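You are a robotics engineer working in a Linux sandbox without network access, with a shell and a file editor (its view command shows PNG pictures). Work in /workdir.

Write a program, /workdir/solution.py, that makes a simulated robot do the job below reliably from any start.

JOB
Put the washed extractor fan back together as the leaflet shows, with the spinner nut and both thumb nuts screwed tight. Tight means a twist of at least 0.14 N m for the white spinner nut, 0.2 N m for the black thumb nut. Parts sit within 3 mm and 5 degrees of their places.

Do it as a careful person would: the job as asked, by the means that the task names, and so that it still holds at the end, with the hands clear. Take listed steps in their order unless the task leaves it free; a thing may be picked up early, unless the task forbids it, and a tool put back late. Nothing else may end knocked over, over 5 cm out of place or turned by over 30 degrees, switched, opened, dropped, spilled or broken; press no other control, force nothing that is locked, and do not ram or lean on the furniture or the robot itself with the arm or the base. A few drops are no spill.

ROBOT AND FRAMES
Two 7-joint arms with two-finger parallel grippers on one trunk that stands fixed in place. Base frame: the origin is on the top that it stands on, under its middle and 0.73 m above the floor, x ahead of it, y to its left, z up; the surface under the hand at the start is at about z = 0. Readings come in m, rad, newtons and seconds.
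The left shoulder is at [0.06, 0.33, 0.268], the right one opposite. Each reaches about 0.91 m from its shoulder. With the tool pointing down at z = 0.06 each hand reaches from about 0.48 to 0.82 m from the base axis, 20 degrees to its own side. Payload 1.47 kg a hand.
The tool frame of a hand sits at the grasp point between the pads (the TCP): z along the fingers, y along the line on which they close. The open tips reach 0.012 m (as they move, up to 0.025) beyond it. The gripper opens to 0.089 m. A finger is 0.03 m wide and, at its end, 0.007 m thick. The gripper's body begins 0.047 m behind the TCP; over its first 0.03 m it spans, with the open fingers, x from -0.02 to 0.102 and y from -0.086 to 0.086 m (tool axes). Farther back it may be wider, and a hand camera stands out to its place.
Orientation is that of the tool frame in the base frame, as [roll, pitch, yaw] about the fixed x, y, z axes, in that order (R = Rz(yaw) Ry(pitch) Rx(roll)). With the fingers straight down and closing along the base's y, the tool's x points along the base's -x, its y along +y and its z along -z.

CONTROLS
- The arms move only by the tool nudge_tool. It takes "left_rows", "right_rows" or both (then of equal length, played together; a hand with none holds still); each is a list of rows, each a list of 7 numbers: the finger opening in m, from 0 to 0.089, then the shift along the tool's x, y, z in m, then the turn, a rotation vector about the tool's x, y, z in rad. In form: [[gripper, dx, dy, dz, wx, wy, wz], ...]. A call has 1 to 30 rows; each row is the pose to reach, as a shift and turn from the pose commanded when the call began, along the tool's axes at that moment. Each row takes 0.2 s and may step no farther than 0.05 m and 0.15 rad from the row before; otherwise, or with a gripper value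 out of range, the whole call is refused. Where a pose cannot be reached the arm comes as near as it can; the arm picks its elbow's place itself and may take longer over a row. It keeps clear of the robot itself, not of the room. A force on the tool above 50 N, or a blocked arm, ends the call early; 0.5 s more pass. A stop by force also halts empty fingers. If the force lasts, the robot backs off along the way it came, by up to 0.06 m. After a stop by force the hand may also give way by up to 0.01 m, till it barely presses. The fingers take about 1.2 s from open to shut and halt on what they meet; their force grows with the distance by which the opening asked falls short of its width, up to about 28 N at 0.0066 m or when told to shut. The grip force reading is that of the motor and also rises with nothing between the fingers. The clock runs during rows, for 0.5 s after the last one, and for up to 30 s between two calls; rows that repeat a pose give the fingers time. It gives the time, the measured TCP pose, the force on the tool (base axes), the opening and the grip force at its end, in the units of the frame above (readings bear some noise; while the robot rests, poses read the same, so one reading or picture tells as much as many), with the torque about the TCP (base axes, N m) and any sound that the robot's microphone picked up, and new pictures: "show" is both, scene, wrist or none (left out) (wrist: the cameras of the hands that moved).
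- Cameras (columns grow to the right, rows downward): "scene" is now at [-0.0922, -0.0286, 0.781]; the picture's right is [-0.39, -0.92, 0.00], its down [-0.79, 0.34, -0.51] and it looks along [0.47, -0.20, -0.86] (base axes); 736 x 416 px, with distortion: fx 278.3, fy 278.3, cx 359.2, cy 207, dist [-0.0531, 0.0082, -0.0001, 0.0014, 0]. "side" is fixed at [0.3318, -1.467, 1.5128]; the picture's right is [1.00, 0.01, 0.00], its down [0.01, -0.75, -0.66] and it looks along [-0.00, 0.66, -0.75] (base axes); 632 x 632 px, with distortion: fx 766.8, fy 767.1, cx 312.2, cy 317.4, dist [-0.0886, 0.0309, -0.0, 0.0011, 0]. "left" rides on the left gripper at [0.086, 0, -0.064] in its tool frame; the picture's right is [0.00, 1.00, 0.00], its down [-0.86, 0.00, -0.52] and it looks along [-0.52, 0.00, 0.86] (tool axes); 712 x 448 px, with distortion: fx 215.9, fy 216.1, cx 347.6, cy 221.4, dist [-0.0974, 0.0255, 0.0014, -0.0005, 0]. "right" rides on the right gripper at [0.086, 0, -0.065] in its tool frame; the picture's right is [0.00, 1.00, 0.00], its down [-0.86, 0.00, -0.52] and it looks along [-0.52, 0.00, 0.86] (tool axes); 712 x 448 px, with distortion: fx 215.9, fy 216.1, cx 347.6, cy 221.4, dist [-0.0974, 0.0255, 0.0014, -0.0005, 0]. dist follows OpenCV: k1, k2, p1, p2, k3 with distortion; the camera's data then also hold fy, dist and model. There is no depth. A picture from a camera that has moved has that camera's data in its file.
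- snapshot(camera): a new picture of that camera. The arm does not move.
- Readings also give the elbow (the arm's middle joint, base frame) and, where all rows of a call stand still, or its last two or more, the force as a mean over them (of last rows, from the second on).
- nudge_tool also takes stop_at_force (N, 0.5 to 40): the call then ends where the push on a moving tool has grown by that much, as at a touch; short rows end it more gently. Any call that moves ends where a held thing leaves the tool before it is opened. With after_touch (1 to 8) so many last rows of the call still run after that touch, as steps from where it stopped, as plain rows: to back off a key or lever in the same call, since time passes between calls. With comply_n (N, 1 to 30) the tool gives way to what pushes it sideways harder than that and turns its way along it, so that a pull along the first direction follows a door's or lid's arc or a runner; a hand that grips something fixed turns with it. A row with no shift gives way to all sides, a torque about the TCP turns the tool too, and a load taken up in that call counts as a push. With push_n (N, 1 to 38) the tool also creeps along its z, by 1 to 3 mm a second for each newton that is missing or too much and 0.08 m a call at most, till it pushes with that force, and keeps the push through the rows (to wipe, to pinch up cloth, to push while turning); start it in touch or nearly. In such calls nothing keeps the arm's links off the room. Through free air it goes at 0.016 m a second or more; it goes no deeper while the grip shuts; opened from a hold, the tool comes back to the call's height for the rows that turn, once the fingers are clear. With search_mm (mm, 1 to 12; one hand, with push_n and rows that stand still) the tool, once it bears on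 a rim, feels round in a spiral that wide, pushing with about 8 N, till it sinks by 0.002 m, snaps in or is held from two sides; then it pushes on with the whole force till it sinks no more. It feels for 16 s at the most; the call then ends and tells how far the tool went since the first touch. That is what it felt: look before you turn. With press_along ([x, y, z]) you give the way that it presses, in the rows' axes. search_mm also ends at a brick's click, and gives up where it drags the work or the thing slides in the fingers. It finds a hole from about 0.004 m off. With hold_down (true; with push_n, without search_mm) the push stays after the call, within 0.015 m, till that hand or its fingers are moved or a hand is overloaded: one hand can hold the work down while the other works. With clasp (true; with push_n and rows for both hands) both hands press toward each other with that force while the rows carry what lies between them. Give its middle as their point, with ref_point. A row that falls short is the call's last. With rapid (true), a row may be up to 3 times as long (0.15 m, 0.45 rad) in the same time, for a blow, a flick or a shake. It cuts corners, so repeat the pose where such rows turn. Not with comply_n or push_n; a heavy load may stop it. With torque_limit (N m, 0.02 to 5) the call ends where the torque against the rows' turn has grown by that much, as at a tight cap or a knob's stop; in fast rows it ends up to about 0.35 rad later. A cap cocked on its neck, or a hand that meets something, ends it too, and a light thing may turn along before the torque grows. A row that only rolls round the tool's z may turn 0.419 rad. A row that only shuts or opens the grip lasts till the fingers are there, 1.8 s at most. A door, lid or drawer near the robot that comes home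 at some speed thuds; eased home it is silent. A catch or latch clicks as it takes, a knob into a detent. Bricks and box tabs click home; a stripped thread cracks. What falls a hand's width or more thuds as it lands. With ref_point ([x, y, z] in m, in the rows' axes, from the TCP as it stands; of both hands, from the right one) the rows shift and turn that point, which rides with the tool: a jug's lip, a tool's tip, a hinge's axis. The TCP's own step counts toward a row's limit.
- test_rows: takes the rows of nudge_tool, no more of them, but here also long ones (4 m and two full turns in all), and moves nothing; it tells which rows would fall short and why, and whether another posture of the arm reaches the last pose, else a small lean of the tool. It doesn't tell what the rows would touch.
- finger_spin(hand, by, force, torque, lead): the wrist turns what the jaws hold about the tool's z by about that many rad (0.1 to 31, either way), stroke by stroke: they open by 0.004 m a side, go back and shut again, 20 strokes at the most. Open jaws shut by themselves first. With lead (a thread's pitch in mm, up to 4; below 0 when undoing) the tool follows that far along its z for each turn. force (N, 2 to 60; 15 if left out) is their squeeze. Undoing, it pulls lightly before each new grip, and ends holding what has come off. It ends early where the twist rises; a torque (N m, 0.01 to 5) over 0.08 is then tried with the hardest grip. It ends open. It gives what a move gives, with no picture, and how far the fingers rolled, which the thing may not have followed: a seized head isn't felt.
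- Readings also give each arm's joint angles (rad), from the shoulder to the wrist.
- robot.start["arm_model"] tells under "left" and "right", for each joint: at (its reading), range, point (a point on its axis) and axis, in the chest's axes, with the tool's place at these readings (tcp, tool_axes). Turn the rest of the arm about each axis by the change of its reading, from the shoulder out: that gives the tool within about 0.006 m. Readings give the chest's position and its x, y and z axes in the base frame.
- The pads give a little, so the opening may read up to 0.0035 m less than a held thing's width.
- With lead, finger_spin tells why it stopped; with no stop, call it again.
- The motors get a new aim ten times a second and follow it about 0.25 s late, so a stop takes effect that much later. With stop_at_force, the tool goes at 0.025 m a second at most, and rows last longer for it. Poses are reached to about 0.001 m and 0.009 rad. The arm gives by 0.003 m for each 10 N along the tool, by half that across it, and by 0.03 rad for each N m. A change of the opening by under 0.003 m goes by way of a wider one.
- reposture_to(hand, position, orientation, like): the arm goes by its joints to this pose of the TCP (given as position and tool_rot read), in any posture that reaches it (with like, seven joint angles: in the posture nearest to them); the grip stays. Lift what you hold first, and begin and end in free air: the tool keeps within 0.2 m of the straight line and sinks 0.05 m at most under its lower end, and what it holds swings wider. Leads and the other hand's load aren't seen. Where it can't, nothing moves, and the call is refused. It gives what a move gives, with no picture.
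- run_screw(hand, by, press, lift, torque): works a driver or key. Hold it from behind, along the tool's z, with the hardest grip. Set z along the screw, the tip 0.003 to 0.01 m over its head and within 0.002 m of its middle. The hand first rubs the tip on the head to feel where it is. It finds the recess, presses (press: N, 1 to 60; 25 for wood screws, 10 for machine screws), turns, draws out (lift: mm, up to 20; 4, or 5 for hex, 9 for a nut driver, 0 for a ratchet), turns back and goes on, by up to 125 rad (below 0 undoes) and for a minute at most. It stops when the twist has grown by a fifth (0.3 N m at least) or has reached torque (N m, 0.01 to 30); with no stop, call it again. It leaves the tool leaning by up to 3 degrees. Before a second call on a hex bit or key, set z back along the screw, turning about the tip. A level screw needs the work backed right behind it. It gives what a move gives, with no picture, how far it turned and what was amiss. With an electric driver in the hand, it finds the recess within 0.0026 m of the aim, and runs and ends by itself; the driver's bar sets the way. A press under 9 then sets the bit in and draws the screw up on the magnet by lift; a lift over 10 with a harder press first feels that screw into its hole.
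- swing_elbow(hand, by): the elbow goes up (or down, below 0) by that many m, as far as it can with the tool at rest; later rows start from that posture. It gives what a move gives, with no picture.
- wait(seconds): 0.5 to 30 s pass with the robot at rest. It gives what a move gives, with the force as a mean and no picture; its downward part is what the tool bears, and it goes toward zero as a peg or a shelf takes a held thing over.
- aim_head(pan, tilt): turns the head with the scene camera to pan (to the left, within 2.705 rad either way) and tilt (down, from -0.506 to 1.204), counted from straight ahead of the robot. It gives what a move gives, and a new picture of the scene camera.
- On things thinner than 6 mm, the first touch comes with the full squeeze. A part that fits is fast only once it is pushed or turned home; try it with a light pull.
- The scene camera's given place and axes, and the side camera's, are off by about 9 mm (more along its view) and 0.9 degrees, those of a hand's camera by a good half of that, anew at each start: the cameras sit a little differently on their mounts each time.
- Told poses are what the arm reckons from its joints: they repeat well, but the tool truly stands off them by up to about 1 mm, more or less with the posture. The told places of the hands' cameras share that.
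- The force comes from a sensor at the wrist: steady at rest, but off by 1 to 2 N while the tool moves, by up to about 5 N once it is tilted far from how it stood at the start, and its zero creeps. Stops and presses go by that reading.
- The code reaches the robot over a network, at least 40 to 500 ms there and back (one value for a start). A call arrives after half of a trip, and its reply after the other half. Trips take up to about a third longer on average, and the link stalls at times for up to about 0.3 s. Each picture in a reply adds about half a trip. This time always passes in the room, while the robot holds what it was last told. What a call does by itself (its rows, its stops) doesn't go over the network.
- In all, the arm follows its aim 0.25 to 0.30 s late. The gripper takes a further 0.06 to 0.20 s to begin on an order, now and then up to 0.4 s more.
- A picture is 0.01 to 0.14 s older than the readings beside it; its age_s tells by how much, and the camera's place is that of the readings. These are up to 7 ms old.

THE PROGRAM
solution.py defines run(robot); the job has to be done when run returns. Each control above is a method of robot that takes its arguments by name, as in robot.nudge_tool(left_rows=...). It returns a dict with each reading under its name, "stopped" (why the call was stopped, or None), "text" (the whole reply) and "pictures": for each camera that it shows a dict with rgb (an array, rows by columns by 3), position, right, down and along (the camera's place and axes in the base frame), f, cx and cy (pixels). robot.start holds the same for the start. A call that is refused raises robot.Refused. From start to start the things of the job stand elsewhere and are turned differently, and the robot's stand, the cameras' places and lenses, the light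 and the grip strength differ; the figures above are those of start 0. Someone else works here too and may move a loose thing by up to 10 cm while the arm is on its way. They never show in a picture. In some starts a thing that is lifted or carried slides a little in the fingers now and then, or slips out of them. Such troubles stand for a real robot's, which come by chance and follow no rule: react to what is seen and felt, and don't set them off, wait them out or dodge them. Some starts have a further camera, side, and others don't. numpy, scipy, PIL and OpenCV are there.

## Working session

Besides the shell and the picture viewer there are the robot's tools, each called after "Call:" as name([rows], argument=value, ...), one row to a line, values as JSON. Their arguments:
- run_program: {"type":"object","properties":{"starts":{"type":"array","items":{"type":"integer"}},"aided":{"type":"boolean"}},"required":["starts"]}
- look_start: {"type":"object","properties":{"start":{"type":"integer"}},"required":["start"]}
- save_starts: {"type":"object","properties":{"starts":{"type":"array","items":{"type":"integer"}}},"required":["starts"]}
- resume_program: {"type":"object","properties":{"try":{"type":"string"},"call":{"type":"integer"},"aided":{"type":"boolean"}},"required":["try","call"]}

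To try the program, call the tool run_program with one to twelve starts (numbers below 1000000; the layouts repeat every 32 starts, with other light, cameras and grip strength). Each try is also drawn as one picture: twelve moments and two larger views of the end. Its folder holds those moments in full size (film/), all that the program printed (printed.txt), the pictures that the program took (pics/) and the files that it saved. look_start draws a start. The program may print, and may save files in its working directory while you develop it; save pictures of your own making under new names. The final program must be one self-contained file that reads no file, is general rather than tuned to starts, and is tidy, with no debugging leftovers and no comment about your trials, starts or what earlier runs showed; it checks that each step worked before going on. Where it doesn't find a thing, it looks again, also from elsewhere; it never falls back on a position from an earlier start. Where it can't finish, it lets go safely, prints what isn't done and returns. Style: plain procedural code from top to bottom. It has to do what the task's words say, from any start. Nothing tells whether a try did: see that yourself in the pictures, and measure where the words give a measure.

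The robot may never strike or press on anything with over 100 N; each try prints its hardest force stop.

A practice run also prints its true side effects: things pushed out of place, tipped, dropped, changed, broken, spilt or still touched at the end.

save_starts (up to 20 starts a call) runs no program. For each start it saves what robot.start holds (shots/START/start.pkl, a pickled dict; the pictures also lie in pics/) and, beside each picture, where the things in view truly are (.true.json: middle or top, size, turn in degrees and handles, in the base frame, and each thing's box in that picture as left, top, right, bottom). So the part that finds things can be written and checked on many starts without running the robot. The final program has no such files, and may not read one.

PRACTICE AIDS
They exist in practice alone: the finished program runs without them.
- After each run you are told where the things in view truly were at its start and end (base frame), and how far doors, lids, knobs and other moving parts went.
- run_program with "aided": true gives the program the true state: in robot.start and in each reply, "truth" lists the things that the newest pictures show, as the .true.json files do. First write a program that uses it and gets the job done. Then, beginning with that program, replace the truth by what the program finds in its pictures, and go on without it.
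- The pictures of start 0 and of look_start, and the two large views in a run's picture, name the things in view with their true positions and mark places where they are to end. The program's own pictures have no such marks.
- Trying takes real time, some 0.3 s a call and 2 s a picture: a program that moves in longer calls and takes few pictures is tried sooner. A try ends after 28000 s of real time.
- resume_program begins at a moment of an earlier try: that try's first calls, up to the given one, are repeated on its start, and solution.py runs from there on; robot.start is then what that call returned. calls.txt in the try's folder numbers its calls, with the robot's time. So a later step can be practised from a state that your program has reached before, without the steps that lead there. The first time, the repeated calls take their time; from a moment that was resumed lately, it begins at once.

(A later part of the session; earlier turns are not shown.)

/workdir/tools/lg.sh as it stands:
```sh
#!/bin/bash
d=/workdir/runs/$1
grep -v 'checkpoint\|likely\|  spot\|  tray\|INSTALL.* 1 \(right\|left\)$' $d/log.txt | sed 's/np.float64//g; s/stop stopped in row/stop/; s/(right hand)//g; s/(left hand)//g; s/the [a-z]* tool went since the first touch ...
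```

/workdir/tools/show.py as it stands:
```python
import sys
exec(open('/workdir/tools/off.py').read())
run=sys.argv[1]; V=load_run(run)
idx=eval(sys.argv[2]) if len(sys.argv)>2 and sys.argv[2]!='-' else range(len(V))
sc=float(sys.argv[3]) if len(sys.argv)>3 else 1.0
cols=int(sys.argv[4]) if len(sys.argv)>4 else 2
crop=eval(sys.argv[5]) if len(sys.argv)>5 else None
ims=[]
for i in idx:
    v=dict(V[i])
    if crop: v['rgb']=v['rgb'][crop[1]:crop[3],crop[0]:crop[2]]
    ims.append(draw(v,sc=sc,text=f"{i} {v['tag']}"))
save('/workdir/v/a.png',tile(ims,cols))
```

```bash
cd /workdir && tools/lg.sh 032_start33 300; grep "spot" runs/032_start33/log.txt | tail -14; python3 tools/show.py 032_start33 "range(3,9)" 0.8 3
```

```text
[642 c271 v-1] INSTALL slat 0 None
[654 c273 v-1] repostured [0.072,-0.51,0.019,2.452,0.01,1.197,1.686]
[655 c276 v0] choice 0.09 [380. -340.7 2.8 -90.4] [0. 0. -27.5 0. 0. 0.] 0 of 34
[658 c278 v1] hover [379.9 -340.6 3.4 -90.4] 1.0 truth [([381,-340],[4,23],0.0,0)]
[664 c283 v1] shut [379.8 -340.8 31.5 -90.4] F[0.6 0.7 0.3] gap 4.0
[665 c284 v1] load 0.2
[674 c291 v2] FORCED DROP [([332,-340],[4,15],0.0,113)]
[674 c291 v2] INSTALL slat 1 None
[750 c322 v17] choice 0.85 [331.1 -340.8 7.9 89.5] [-45. -0. -18.5 -0. 0. -180.] 0 of 25
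[754 c324 v18] hover [330.8 -340.6 6.8 89.4] 0.81 truth [([332,-340],[4,15],0.0,113)]
[759 c327 v18] shut [330.7 -386.4 29.5 -90.5] F[0. -0.8 3.2] gap 18.9
[760 c328 v18] load 0.3
[762 c329 v18] INSTALL slat 2 right
[777 c334 v19] passing [329.9 -105.9 235.9 -0.2] F[-0.8 0.8 -0.1] gap 27.6 [285.4 -177.8 198.3 -180.] F[-0.7 0.2 0.2] gap 18.9 [([332,-164],[178,190],270.0,68)] [330.7 -167.8 174.9 -0.]
[782 c336 v19] shut [329.9 -148.7 195.3 -0.2] F[-1.4 -1. 3.4] gap 4.0
[784 c338 v19] passed True [330.1 -147.8 192.8 -0.2] F[-1.3 0. -0.3] gap 4.0 [285.2 -235.2 254.4 179.7] F[-0.5 0.2 0.1] gap 27.9
[793 c340 v19] INSTALL slat 3 left
[796 c342 v20] in hand [2.2 0.8 -0. 0. -0. 0.1] 0.88 step 0.118 nominal [312.7 50.8 114.8 -90.1] truth [([313,50],[113,134],180.0,1)]
[796 c342 v20] track [381.1 49.9 0. -0.1] 0.62 301 truth [([358,50],[0,114],0.0,0)]
[801 c345 v20] lowered 1.1 [313.5 53.3 118. -90.] F[-1. 0.9 0.9] gap 4.0 stop 4 force
[804 c348 v21] track [381.2 49.9 0. -0.2] 0.69 297 truth [([358,50],[0,114],0.0,0)]
[804 c348 v21] check [((0.9),(0.73)),((0.9),(0.75)),((0.0),(0.17))] truth [([314,51],[89,108],180.0,0)]
[719 c319 v16]   spot slat 0.59 [ 324.6 -309.5  -27.3   89.6] 0.71 0.62 fallen
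[719 c319 v16]   spot slat 0.51 [ 324.1 -308.7  -29.6  -90.4] 0.67 0.62 fallen
[719 c319 v16]   spot slat 0.47 [ 323.8 -374.   -28.8  -90.5] 0.62 0.62 fallen
[719 c319 v16]   spot slat 0.46 [ 324.3 -292.6  -29.2  -90.4] 0.62 0.62 fallen
[719 c319 v16]   spot slat 0.42 [ 323.7 -388.6  -28.4   89.5] 0.6 0.62 fallen
[719 c319 v16]   spot slat 0.38 [ 324.1 -276.6  -30.8   89.6] 0.56 0.62 fallen
[750 c321 v17]   spot slat 0.8 [ 331.1 -340.8    7.9   89.5] 0.96 0.62 fallen
[750 c321 v17]   spot slat 0.63 [ 331.  -353.     3.8  -90.6] 0.77 0.62 fallen
[750 c321 v17]   spot slat 0.61 [ 331.4 -322.5   -4.5   89.4] 0.77 0.62 fallen
[750 c321 v17]   spot slat 0.51 [ 331.5 -308.4   -5.8  -90.5] 0.62 0.62 fallen
[750 c321 v17]   spot slat 0.5 [ 330.9 -372.3   -5.    89.4] 0.63 0.62 fallen
[750 c321 v17]   spot slat 0.47 [ 331.6 -292.3   -6.8  -90.5] 0.56 0.62 fallen
[750 c321 v17]   spot slat 0.43 [ 330.7 -388.3   -5.   -90.7] 0.65 0.62 fallen
[750 c321 v17]   spot slat 0.42 [ 331.8 -276.4   -7.6  -90.5] 0.5 0.62 fallen
```

View /workdir/v/a.png

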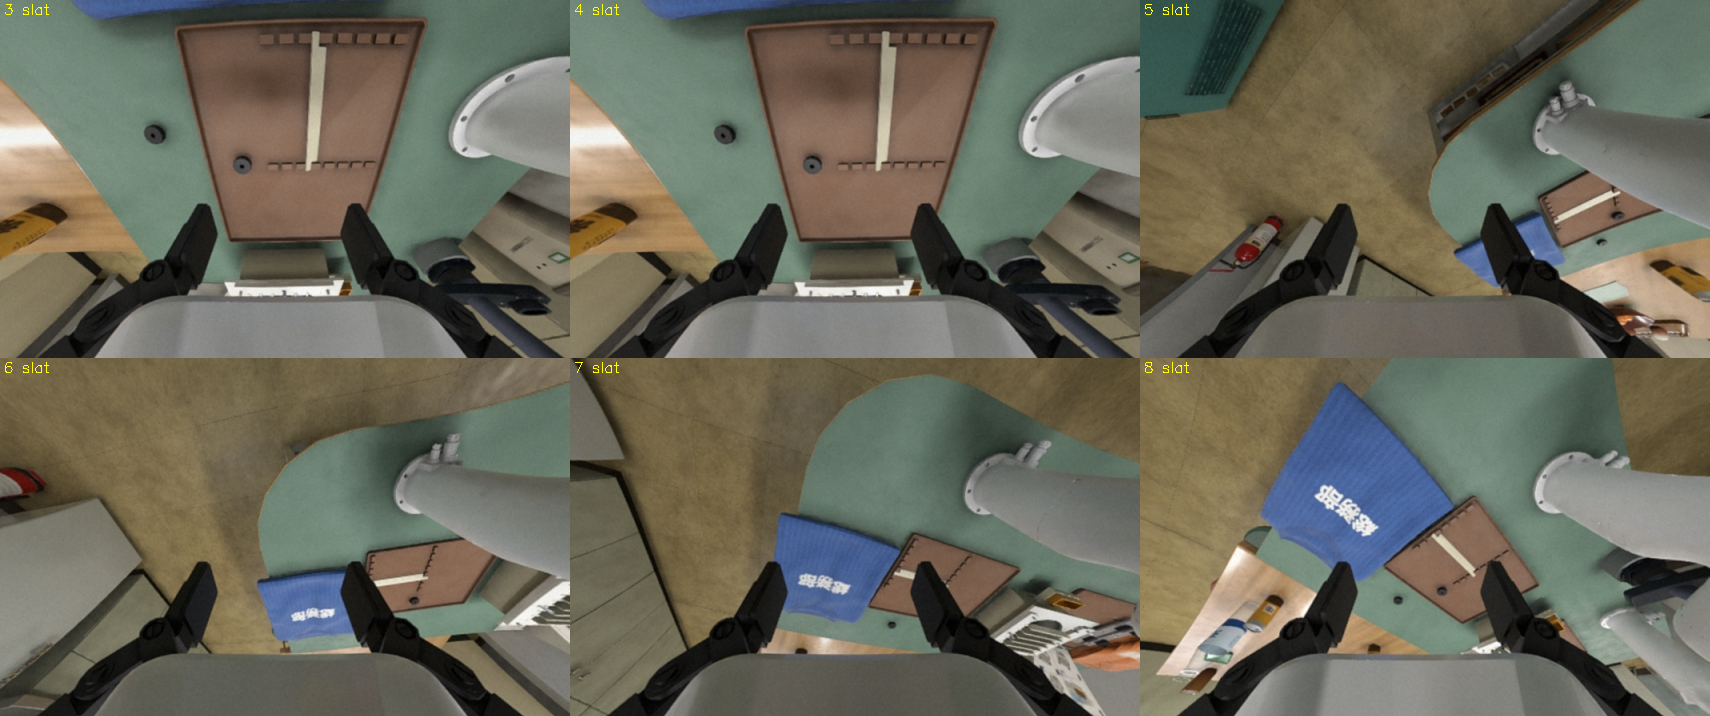

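```bash
cd /workdir && wc -l src/*.py && ls runs | tail -30 && cat tools/full.sh tools/build.sh
```

```text
## Context 4: slat_in_hand (cream step) ok. Flat slat plan: right grips across width 45 mm off centre, hand-over at 45 deg leans to left hand, left installs it
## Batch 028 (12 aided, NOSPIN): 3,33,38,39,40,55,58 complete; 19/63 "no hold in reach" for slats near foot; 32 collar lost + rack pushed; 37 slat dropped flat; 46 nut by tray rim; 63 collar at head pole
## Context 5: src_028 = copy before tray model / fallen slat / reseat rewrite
  248 src/10_shapes.py
  213 src/20_vision.py
  163 src/30_motion.py
  150 src/40_find.py
  237 src/50_grasp.py
  253 src/60_fit.py
   71 src/debug.py
   42 src/dev1.py
   15 src/dev2.py
   29 src/devlib.py
   37 src/main_collect.py
   54 src/main_full.py
   23 src/main_picks.py
 1535 total
020_start3
021_start3
022_start3
023_start3
024_start12
024_start14
024_start19
024_start26
025_start4
026_start4
027_start1
027_start12
027_start19
027_start3
028_start19
028_start3
028_start32
028_start33
028_start37
028_start38
028_start39
028_start40
028_start46
028_start55
028_start58
028_start63
029_start33
030_start33
031_start33
032_start33
#!/bin/bash
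# full.sh [RUN STEP [UNTIL [FORCE]]]
cd /workdir
if [ -n "$1" ]; then sed "s/^RESUME = None/RESUME = ('$1', $2)/; s/^UNTIL = 99/UNTIL = ${3:-99}/; s/^FORCE = \[\]/FORCE = [$4]/" src/main_full.py > /tmp/_m.py; grep "checkpoint $2\$" runs/$1/log.txt; else cp src/main_full.py /tmp/_m.py; fi
tools/build.sh /tmp/_m.py
#!/bin/bash
# build.sh main_file [nodebug]
cd /workdir
if [ -z "$2" ]; then cat src/[0-9]*.py src/debug.py $1 > solution.py; else cat src/[0-9]*.py $1 > solution.py; fi
python3 -c "import ast;ast.parse(open('solution.py').read())"
```

```bash
cd /workdir && cat src/10_shapes.py src/20_vision.py
```

```text
"""Puts the extractor fan back together in the order of its leaflet.

Poses are 4 x 4 matrices in the base frame; lengths are in metres. The origin
of a part lies under its middle. A hand's heading is the direction of its tool
x axis, the side on which its camera rides.
"""
from types import SimpleNamespace

import cv2
import numpy as np
from scipy.optimize import least_squares
from scipy.spatial.transform import Rotation

# ---------------------------------------------------------------- dimensions

HANDS = ("right", "left")
ARM_FOOT = {"left": np.array([0.06, 0.33]), "right": np.array([0.06, -0.33])}
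SIDE = {"left": 1.0, "right": -1.0}
TIP = 0.0245             # from the TCP to the tips of nearly shut fingers
WIDE_OPEN = 0.089
TRAVEL_HEIGHT = 0.175

TRAY_HALF = (0.1394, 0.1794)
TRAY_FLOOR = 0.004
TRAY_TOP = 0.014
RIM_TOP = 0.084
RIM_OUTER = 0.108
RIM_INNER = 0.086
STUD_Y = 0.098
STUD_TOP = 0.114
SHAFT_TOP = 0.077
POCKET_X = -0.1328
POCKET_TOP = 0.0565
POCKET_FLOOR = 0.044
MOTOR_TOP = 0.028
PLATE_TOP = 0.005
RAIL_TOP = 0.014
SLOT_PITCH = 0.022
SLAT_TOP = 0.019
TAB_TOP = 0.009
BAR_TOP = 0.005


class Trouble(Exception):
    """A step did not work out, but may be tried again."""


class Stuck(Exception):
    """The job cannot go on."""


# --------------------------------------------------------------------- poses

def shift(x=0.0, y=0.0, z=0.0):
    pose = np.eye(4)
    pose[:3, 3] = x, y, z
    return pose


def turn(x=0.0, y=0.0, z=0.0):
    pose = np.eye(4)
    pose[:3, :3] = Rotation.from_rotvec([x, y, z]).as_matrix()
    return pose


def upright(x, y, z, yaw=0.0):
    return shift(x, y, z) @ turn(z=yaw)


DOWN = turn(x=np.pi)


def pointing_down(x, y, z, heading):
    return upright(x, y, z, heading) @ DOWN


def yaw_of(pose):
    return np.arctan2(pose[1, 0], pose[0, 0])


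def wrap(angle):
    return (angle + np.pi) % (2 * np.pi) - np.pi


def direction(angle):
    return np.array([np.cos(angle), np.sin(angle)])


def apply(pose, points):
    return np.asarray(points, float) @ pose[:3, :3].T + pose[:3, 3]


def as_step(pose):
    return np.r_[pose[:3, 3], Rotation.from_matrix(pose[:3, :3]).as_rotvec()]


def from_step(step):
    return shift(*step[:3]) @ turn(*step[3:])


def grid(xs, ys, zs):
    return np.stack(np.meshgrid(xs, ys, zs), -1).reshape(-1, 3)


def apart(a, b):
    return np.linalg.norm(a[:2, 3] - b[:2, 3])


# ------------------------------------------------------------------ outlines
# An outline has a row for each point on a level edge of a part: its place (3),
# the direction out of the part (2), the tint that falls off that way (3; zero
# for any change), and the range of the camera's lean toward that direction
# from which the edge shows (2).

BRIGHT = (0.33, 0.33, 0.33)
BLACK = (-0.6, -0.6, 0.6)
BLUE = (-0.7, 0.2, 0.5)
ORANGE = (0.6, 0.2, -0.7)
CREAM = (1.0, 1.0, -2.0)
BROWN = (1.0, -1.0, 0.0)
ANY = (0.0, 0.0, 0.0)
ALWAYS, FROM_BEHIND, FROM_OUTSIDE = (-9.0, 9.0), (-9.0, 0.06), (0.06, 9.0)


def edge(start, end, z, count, tint=BRIGHT, leans=ALWAYS):
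    """A straight edge with the part on its left."""
    start, end = np.array(start, float), np.array(end, float)
    share = ((np.arange(count) + 0.5) / count)[:, None]
    along = (end - start) / np.linalg.norm(end - start)
    return np.c_[start + share * (end - start), np.tile([z, along[1], -along[0], *tint, *leans], (count, 1))]


def placed(outline, x=0.0, y=0.0, z=0.0, yaw=0.0):
    pose = upright(x, y, z, yaw)
    return np.c_[apply(pose, outline[:, :3]), outline[:, 3:5] @ pose[:2, :2].T, outline[:, 5:]]


def repeated(outline, times):
    """An outline with its copies, evenly turned about the part's middle."""
    return np.vstack([placed(outline, yaw=2 * np.pi * k / times) for k in range(times)])


def hollow(outline):
    return outline * np.r_[1, 1, 1, -1, -1, np.ones(5)]


def oblong(half_x, half_y, z, count_x, count_y, tint=BRIGHT, leans=ALWAYS):
    a, b = half_x - 0.002, half_y - 0.002
    return repeated(np.vstack([edge((a, half_y), (-a, half_y), z, count_x, tint, leans),
                               edge((half_x, -b), (half_x, b), z, count_y, tint, leans)]), 2)


def circle(radius, z, count, tint=BRIGHT, leans=ALWAYS):
    return repeated(np.array([[radius, 0, z, 1, 0, *tint, *leans]]), count)


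def flat_slat(z, leans):
    """A slat that lies on its side, with its tabs toward -y."""
    corners = 0.001 * np.array([(-74, -0.5), (-88, -0.5), (-88, -9.5), (-74, -9.5), (74, -9.5), (88, -9.5), (88, -0.5),
                                (74, -0.5), (74, 9.5), (-74, 9.5), (-74, -0.5)])
    return np.vstack([edge(a, b, z, 16 if abs(a - b).max() > 0.1 else 2, leans=leans) for a, b in zip(corners, corners[1:])])


def black_ring(radius, hole, height):
    return np.vstack([circle(radius, height, 24, BLACK, FROM_BEHIND), circle(radius, 0.0, 24, BLACK, FROM_OUTSIDE),
                      hollow(circle(hole, height, 12))])


RIM = np.vstack([oblong(RIM_OUTER, RIM_OUTER, RIM_TOP, 24, 24), hollow(oblong(RIM_INNER, RIM_INNER, RIM_TOP, 24, 24))])
POCKET = placed(np.vstack([oblong(0.018, 0.0442, POCKET_TOP, 4, 12), hollow(oblong(0.0153, 0.0414, POCKET_TOP, 4, 12))]),
                x=POCKET_X)
TRAY_RIM = np.vstack([oblong(*TRAY_HALF, TRAY_TOP, 20, 26, BROWN, FROM_BEHIND), oblong(*TRAY_HALF, 0, 20, 26, BROWN, FROM_OUTSIDE)])
COLLAR = black_ring(0.012, 0.0046, 0.012)
THUMB_NUT = black_ring(0.013, 0.0031, 0.015)
SPINNER = np.vstack([circle(0.016, 0.0135, 32, leans=(-0.5, 9.0)), circle(0.0147, 0.0163, 32, leans=(-9.0, -0.5)),
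                     circle(0.016, 0.0, 32, ANY, (0.3, 9.0))])
BLADE = 0.001 * np.array([(17, -12), (25, -23), (35, -32), (45, -33), (56, -30), (68, -16), (73, 2), (73, 17),
                          (63, 22), (53, 19), (32, 6), (21, 3)])
BLADES = repeated(np.vstack([edge(a, b, 0.018, 1, BLUE) for a, b in zip(BLADE, BLADE[1:])]), 5)
HUB = np.vstack([circle(0.020, 0.026, 24, ANY), hollow(circle(0.00475, 0.026, 24))])
TRAP = np.vstack([oblong(0.040, 0.014, 0.030, 16, 8, ORANGE, FROM_BEHIND), oblong(0.040, 0.014, 0, 16, 8, ORANGE, FROM_OUTSIDE),
                  hollow(oblong(0.0375, 0.0115, 0.030, 6, 4, ANY))])
PANEL = np.vstack([
    repeated(np.vstack([edge((0.110, -0.11), (0.110, 0.11), PLATE_TOP, 20),
                        edge((0.088, 0.114), (-0.088, 0.114), RAIL_TOP, 16),
                        placed(hollow(circle(0.0039, RAIL_TOP, 8)), y=STUD_Y)]), 2),
    hollow(circle(0.0785, PLATE_TOP, 40))])
BAR = np.vstack([oblong(0.090, 0.017, BAR_TOP, 24, 6)]
                + [placed(hollow(circle(0.0039, BAR_TOP, 8)), x) for x in (-0.08, 0, 0.08)])
SLAT = repeated(np.vstack([edge((0.072, 0.0019), (-0.072, 0.0019), SLAT_TOP, 24),
                           edge((0.088, -0.001), (0.088, 0.001), TAB_TOP, 3),
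                           edge((0.074, -0.001), (0.074, 0.001), SLAT_TOP, 5, leans=(0.08, 9.0))]), 2)
SLAT_SIDES = np.vstack([edge((0.060, 0.002), (0.025, 0.002), SLAT_TOP, 12, CREAM),
                        edge((0.025, -0.002), (0.060, -0.002), SLAT_TOP, 12, CREAM),
                        edge((-0.04, 0.002), (-0.06, 0.002), SLAT_TOP, 4), edge((-0.06, -0.002), (-0.04, -0.002), SLAT_TOP, 4)])
FLAT_SLAT = np.vstack([flat_slat(0.004, FROM_BEHIND), flat_slat(0.0, FROM_OUTSIDE)])

FLAT = (0.01, 0.01, 0, 0, 0, 0.1)       # leeway of a fit, along and about a part's axes
RAISED = (0.01, 0.01, 0.01, 0, 0, 0.1)
FREE = (0.01, 0.01, 0.01, 0.1, 0.1, 0.1)
ROUND = (0.01, 0.01, 0.01, 0, 0, 0)


# --------------------------------------------------------------------- parts

def make_part(name, outline, tips, width, opening, entry, **more):
    """What there is to know about a kind of part.

    The fingers close along its y axis, from opening to width, with their tips
    at tips or up to slack higher. Each of its holds is a slide along x and a
    lean about y; turns is how many evenly spaced holds are alike. It is first
    sought by its rough outline at the given yaws, lying at the height floor.
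    It meets the fan at the height entry over its seat; a nut takes its thread
    at the height thread.
    """
    usual = dict(hand="right", rough=outline, yaws=(0.0,), floor=0.002, leeway=ROUND, turns=24, holds=[(0.0, 0.0)],
                 slack=0.004, release=opening, weight=0.3, play=(0.003, 0.003, 0, 0, 0, 0), end=(0, 0, 0), aside=0.0,
                 thread=0.0)
    return SimpleNamespace(name=name, outline=outline, tips=tips, width=width, opening=opening, entry=entry,
                           size=abs(outline[:, :3]).max(0), **{**usual, **more})


LEANS = np.arange(0.0, 0.62, 0.075)
SMALL_HOLDS = [(slide, lean) for lean in LEANS for slide in (0.0, -0.004, 0.004, -0.008, 0.008) if lean < 0.2 or slide <= 0]
SLAT_HOLDS = [(0.0, -lean) for lean in LEANS] + [(0.0, lean) for lean in LEANS[1:-1]] + [(-0.03, -LEANS[-1])]
PARTS = {part.name: part for part in (
    make_part("collar", COLLAR, (0, 0, 0.003), 0.0236, 0.036, 0.049, holds=SMALL_HOLDS),
    make_part("propeller", HUB, (0, 0, 0.014), 0.040, 0.050, 0.037, holds=[(0.0, lean) for lean in LEANS], slack=0.006,
              rough=BLADES, yaws=np.arange(0, 1.25, 0.06)),
    make_part("spinner nut", SPINNER, (0, 0, 0.004), 0.0318, 0.044, 0.011, holds=SMALL_HOLDS, slack=0.006,
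              thread=0.0075, spin_at=0.004, torque=0.2),
    make_part("oil trap", TRAP, (0.018, 0.01275, 0.016), 0.0025, 0.010, 0.0125, turns=2, slack=0.007, leeway=RAISED,
              rough=oblong(0.040, 0.014, 0.030, 14, 6, ORANGE), yaws=np.arange(0, np.pi, 0.08),
              play=(0.003, 0.003, 0.001, 0, 0.02, 0.005), end=(0.04, 0, 0)),
    make_part("panel", PANEL, (0, 0.097, 0.006), 0.034, 0.046, 0.030, hand="left", turns=2, weight=1.9, leeway=FREE,
              rough=PANEL[::2], yaws=np.arange(0, np.pi, 0.03), floor=TRAY_FLOOR,
              play=(0.003, 0.003, 0.003, 0.01, 0.02, 0.005), end=(0, STUD_Y, 0), aside=0.06),
    make_part("slat", SLAT, (0, 0, 0.003), 0.004, 0.0115, 0.009, turns=2, holds=SLAT_HOLDS, slack=0.007, release=0.0075,
              leeway=RAISED, rough=SLAT[::2], yaws=np.arange(0, np.pi, np.pi / 120), floor=TRAY_FLOOR, end=(0.084, 0, 0)),
    make_part("clamp bar", BAR, (-0.047, 0, 0.0065), 0.014, 0.024, 0.016, hand="left", turns=2, weight=1.2, leeway=FREE,
              rough=BAR[::2], yaws=np.arange(0, np.pi, 0.03), floor=0.012,
              play=(0.003, 0.003, 0.003, 0, 0.02, 0.005), end=(0.08, 0, 0), aside=0.045),
    make_part("thumb nut", THUMB_NUT, (0, 0, 0.007), 0.0256, 0.038, 0.011, holds=SMALL_HOLDS,
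              thread=0.0058, spin_at=0.008, torque=0.27))}
FALLEN_SLAT = make_part("slat", FLAT_SLAT, (0, 0, -0.006), 0.019, 0.028, 0.0, turns=2, slack=0.009, leeway=RAISED,
                        holds=[(slide, lean) for slide in (-0.06, -0.045, 0.045, 0.06) for lean in (0.0, -0.2, -0.4, 0.2)],
                        yaws=np.arange(0, 2 * np.pi, np.pi / 90))
PASSED_SLAT = SimpleNamespace(**{**vars(PARTS["slat"]), "hand": "left"})


# ------------------------------------------------------------------- cameras

def make_view(picture, hand, tool, gap):
    told = np.eye(4)
    told[:3, :3] = np.array([picture["right"], picture["down"], picture["along"]]).T
    told[:3, :3] = Rotation.from_matrix(told[:3, :3]).as_matrix()
    told[:3, 3] = picture["position"]
    image = cv2.GaussianBlur(picture["rgb"].astype(np.float32), (0, 0), 0.6)
    lens = (picture["f"], picture.get("fy", picture["f"]), picture["cx"], picture["cy"],
            *picture.get("dist", np.zeros(5)))
    return {"image": image, "told": told, "lens": lens, "hand": hand, "tool": tool, "gap": gap}


MOUNT = {hand: np.eye(4) for hand in HANDS}   # from a camera's told pose to its true one


def camera_of(view):
    return view["told"] @ MOUNT[view["hand"]]


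def project(view, points):
    camera = camera_of(view)
    local = (points - camera[:3, 3]) @ camera[:3, :3]
    depth = np.maximum(local[..., 2], 1e-3)
    x, y = np.clip(local[..., 0] / depth, -9, 9), np.clip(local[..., 1] / depth, -9, 9)
    fx, fy, cx, cy, k1, k2, p1, p2, k3 = view["lens"]
    r = x * x + y * y
    gain = 1 + r * (k1 + r * (k2 + r * k3))
    return np.stack([fx * (x * gain + 2 * p1 * x * y + p2 * (r + 2 * x * x)) + cx,
                     fy * (y * gain + p1 * (r + 2 * y * y) + 2 * p2 * x * y) + cy], -1)


def in_sight(view, points, margin=0.003):
    """Which points lie in the picture and are not hidden by the hand."""
    pixels = project(view, points)
    rows, columns = view["image"].shape[:2]
    seen = ((pixels > 3) & (pixels < [columns - 4, rows - 4])).all(-1)
    back = np.linalg.inv(view["tool"])
    eye = apply(back, camera_of(view)[:3, 3])
    local = apply(back, points)
    tip = TIP if view["gap"] < 0.05 else 0.018
    for x in (0.016, 0.0, -0.016):
        share = (eye[0] - x) / np.maximum(eye[0] - local[..., 0], 1e-6)
        y = abs(eye[1] + share * (local[..., 1] - eye[1])) - view["gap"] / 2
        z = eye[2] + share * (local[..., 2] - eye[2])
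        thick = np.interp(z, [-0.03, -0.012, 0.008, 0.012], [0.06, 0.013, 0.013, 0.007])
        finger = (z < tip + margin) & (y > -margin) & (y < thick + margin)
        seen &= ~((share < 1) & (finger | (z < -0.03) & (y > 0) | (z < -0.06)))
    return seen


def hidden_by(part, pose, eye, points):
    """Which points a part hides from an eye."""
    back = np.linalg.inv(pose)
    eye, points = apply(back, eye), apply(back, points)
    hidden = np.zeros(len(points), bool)
    for z in np.linspace(0, part.size[2], 4):
        share = (eye[2] - z) / (eye[2] - points[:, 2:])
        hidden |= (abs(eye + share * (points - eye))[:, :2] < part.size[:2] + 0.002).all(1) & (share[:, 0] < 1.01)
    return hidden


def sample(image, pixels):
    pixels = pixels.astype(np.float32)
    return cv2.remap(image, pixels[..., 0], pixels[..., 1], cv2.INTER_CUBIC,
                     borderMode=cv2.BORDER_REPLICATE)


def plan_view(view, middle, half, z, step):
    """The picture laid onto a level plane: its colours, what is in sight, and the places."""
    counts = np.round(np.broadcast_to(half, 2) / step)
    xs, ys = (middle[i] + step * np.arange(-counts[i], counts[i] + 1) for i in (0, 1))
    places = np.stack([*np.meshgrid(xs, ys, indexing="ij"), np.full((len(xs), len(ys)), z)], -1)
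    return sample(view["image"], project(view, places)), in_sight(view, places), places


# ---------------------------------------------------------- fitting outlines

def find_edges(view, outline, pose, reach):
    """The strongest edge within reach (pixels) across each point of the outline."""
    eye = apply(np.linalg.inv(pose), camera_of(view)[:3, 3]) - outline[:, :3]
    lean = (eye[:, :2] * outline[:, 3:5]).sum(1) / np.maximum(eye[:, 2], 1e-3)
    points = apply(pose, outline[:, :3])
    seen = in_sight(view, points) & (lean > outline[:, 8]) & (lean <= outline[:, 9])
    pixels = project(view, points)
    across = outline[:, 3:5] @ pose[:3, :2].T
    along = project(view, points + 1e-4 * np.cross(across, pose[:3, 2])) - pixels
    normals = np.c_[-along[:, 1], along[:, 0]]
    normals /= np.linalg.norm(normals, axis=1, keepdims=True) + 1e-12
    normals *= np.sign((normals * (project(view, points + 1e-4 * across) - pixels)).sum(1))[:, None]
    offsets = np.arange(-reach - 1, reach + 1.01, 0.5)
    profile = sample(view["image"], pixels[:, None] + offsets[:, None] * normals[:, None])
    drop = profile[:, :-2] - profile[:, 2:]
    strength = np.where(outline[:, 5:8].any(1)[:, None], (drop * outline[:, None, 5:8]).sum(2),
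                        np.sqrt((drop ** 2).mean(2)))
    best = (strength * (1 - 0.3 * (offsets[1:-1] / reach) ** 2))[:, 1:-1].argmax(1) + 1
    before, peak, after = (strength[np.arange(len(best)), best + k] for k in (-1, 0, 1))
    between = 0.25 * (before - after) / np.minimum(before - 2 * peak + after, -1e-6)
    found = seen & (peak > 2.0 + 0.02 * profile.mean((1, 2))) & (abs(between) < 0.6)
    return {"pixels": (pixels + normals * (offsets[best + 1] + between)[:, None])[found],
            "normals": normals[found], "rows": outline[found], "seen": seen.sum()}


def edge_errors(view, pose, edges, glare):
    """How far the edges lie outside the outline; glare widens bright things a little."""
    expected = project(view, apply(pose, edges["rows"][:, :3]))
    return ((edges["pixels"] - expected) * edges["normals"]).sum(1) - glare * edges["rows"][:, 5:8].sum(1)


def refine(views, outline, pose, leeway=FLAT, reaches=(5, 3, 1.5, 1.5), pivot=np.eye(4), least=0):
    """Fits an outline to the edges; leeway is the doubt along and about the pivot's axes.

    Gives the pose and the share of the outline in sight, counted as so many
    points at least, that agrees with it in the worst of the views.
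    """
    leeway, unpivot = np.array(leeway, float), np.linalg.inv(pivot)
    amounts = np.zeros(7)

    def moved(values):
        return pose @ pivot @ from_step(values[:6] * leeway) @ unpivot

    def errors(values):
        return [edge_errors(view, moved(values), found, 0.4 * np.tanh(0.2 * values[6]))
                for view, found in zip(views, edges)]

    for reach in reaches:
        edges = [find_edges(view, outline, moved(amounts), reach) for view in views]
        amounts = least_squares(lambda values: np.concatenate(errors(values) + [0.2 * values]), amounts,
                                loss="cauchy", f_scale=reach / 4, max_nfev=12).x
    shares = [(abs(error) < 0.7).sum() / max(found["seen"], 0.25 * len(outline), least)
              for error, found in zip(errors(amounts), edges)]
    return moved(amounts), min(shares)


def match(view, outline, middle, half, z, yaws, step):
    """How well an outline at height z matches the picture at each place of a grid, and at what yaw."""
    pad = int(np.linalg.norm(outline[:, :2], axis=1).max() / step) + 2
    eye = camera_of(view)[:3, 3]
    layers = []
    for level, *tint in np.unique(outline[outline[:, 5:8].any(1)][:, [2, 5, 6, 7]], axis=0):
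        colours, seen, places = plan_view(view, middle, np.add(half, pad * step), z + level, step)
        colours = cv2.GaussianBlur(colours, (0, 0), 0.7)
        slope = np.stack(np.gradient(-colours @ np.float32(tint)), -1) * seen[..., None]
        slope /= np.linalg.norm(slope, axis=2, keepdims=True) + 1.0 + 0.025 * abs(colours.mean(2, keepdims=True))
        lean = np.float32((eye[:2] - places[..., :2]) / (eye[2] - z - level))
        slope *= (np.linalg.norm(lean, axis=2) < 1.5)[..., None]
        layers.append((outline[(outline[:, [2, 5, 6, 7]] == [level, *tint]).all(1)],
                       cv2.split(cv2.GaussianBlur(slope, (0, 0), 0.6)), cv2.split(lean)))
    places = places[pad:-pad, pad:-pad, :2]
    best, best_yaw = np.full(places.shape[:2], -1.0), np.zeros(places.shape[:2])
    for yaw in yaws:
        spin = turn(z=yaw)[:2, :2].T
        score, count = np.zeros(best.shape, np.float32), 0.01
        for rows, slope, lean in layers:
            for (i, j), (a, b), (low, high) in zip(np.round(rows[:, :2] @ spin / step).astype(int) + pad,
                                                   np.float32(rows[:, 3:5] @ spin), rows[:, 8:]):
                window = np.s_[i:i + best.shape[0], j:j + best.shape[1]]
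                shows = 1
                if (low, high) != ALWAYS:
                    toward = a * lean[0][window] + b * lean[1][window]
                    shows = (toward > low) & (toward <= high)
                score += shows * (a * slope[0][window] + b * slope[1][window])
                count = count + shows
        score /= count
        best_yaw[score > best] = yaw
        best = np.maximum(best, score)
    return best, best_yaw, places


def search(views, outline, middle, half, z, yaws, step=0.002, count=1):
    """The best places for an outline: each with its score, its pose and the views that show it best."""
    scores, turns, places = zip(*(match(view, outline, middle, half, z, yaws, step) for view in views))
    scores = np.array(scores)
    ranked = np.sort(scores, axis=0)[-2:]
    total = 0.65 * ranked[-1] + 0.35 * ranked[0]
    finds = []
    for _ in range(count):
        i, j = np.unravel_index(total.argmax(), total.shape)
        order = [k for k in np.argsort(-scores[:, i, j])[:2] if scores[k, i, j] >= min(0.7 * ranked[-1, i, j], ranked[-1, i, j])]
        finds.append((total[i, j], upright(*places[0][i, j], z, turns[order[0]][i, j]), [views[k] for k in order]))
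        total[np.linalg.norm(places[0] - places[0][i, j], axis=2) < 0.015] = -1
    return finds


def solve_mount(views, rim):
    """Finds how a camera sits on its mount from views of the frame's rim."""
    hand = views[0]["hand"]
    used, edges = [], []
    for view in views:
        guesses = [search([view], RIM[::2], rim[:2, 3], 0.04, z, yaw_of(rim) + np.arange(-0.06, 0.07, 0.03))[0]
                   for z in (-0.016, -0.008, 0.0, 0.008, 0.016)]
        pose, share = refine([view], RIM, max(guesses, key=lambda guess: guess[0])[1], FREE)
        if share > 0.5:
            used.append(view)
            edges.append(find_edges(view, RIM, pose, 1.5))
    if len(used) < len(views) - 1:
        return None

    def errors(values):
        MOUNT[hand] = from_step(values[:6] * 0.01)
        pose = rim @ upright(*values[6:8] * 0.01, 0, values[8] * 0.01)
        return np.concatenate([edge_errors(view, pose, found, 0.1 * values[9])
                               for view, found in zip(used, edges)] + [0.3 * values[:6]])

    values = np.zeros(10)
    for scale in (3.0, 0.3):
        values = least_squares(errors, values, loss="soft_l1", f_scale=scale).x
    if np.median(abs(errors(values))) > 0.6:
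        MOUNT[hand] = np.eye(4)
        return None
    return rim @ upright(*values[6:8] * 0.01, 0, values[8] * 0.01)
```

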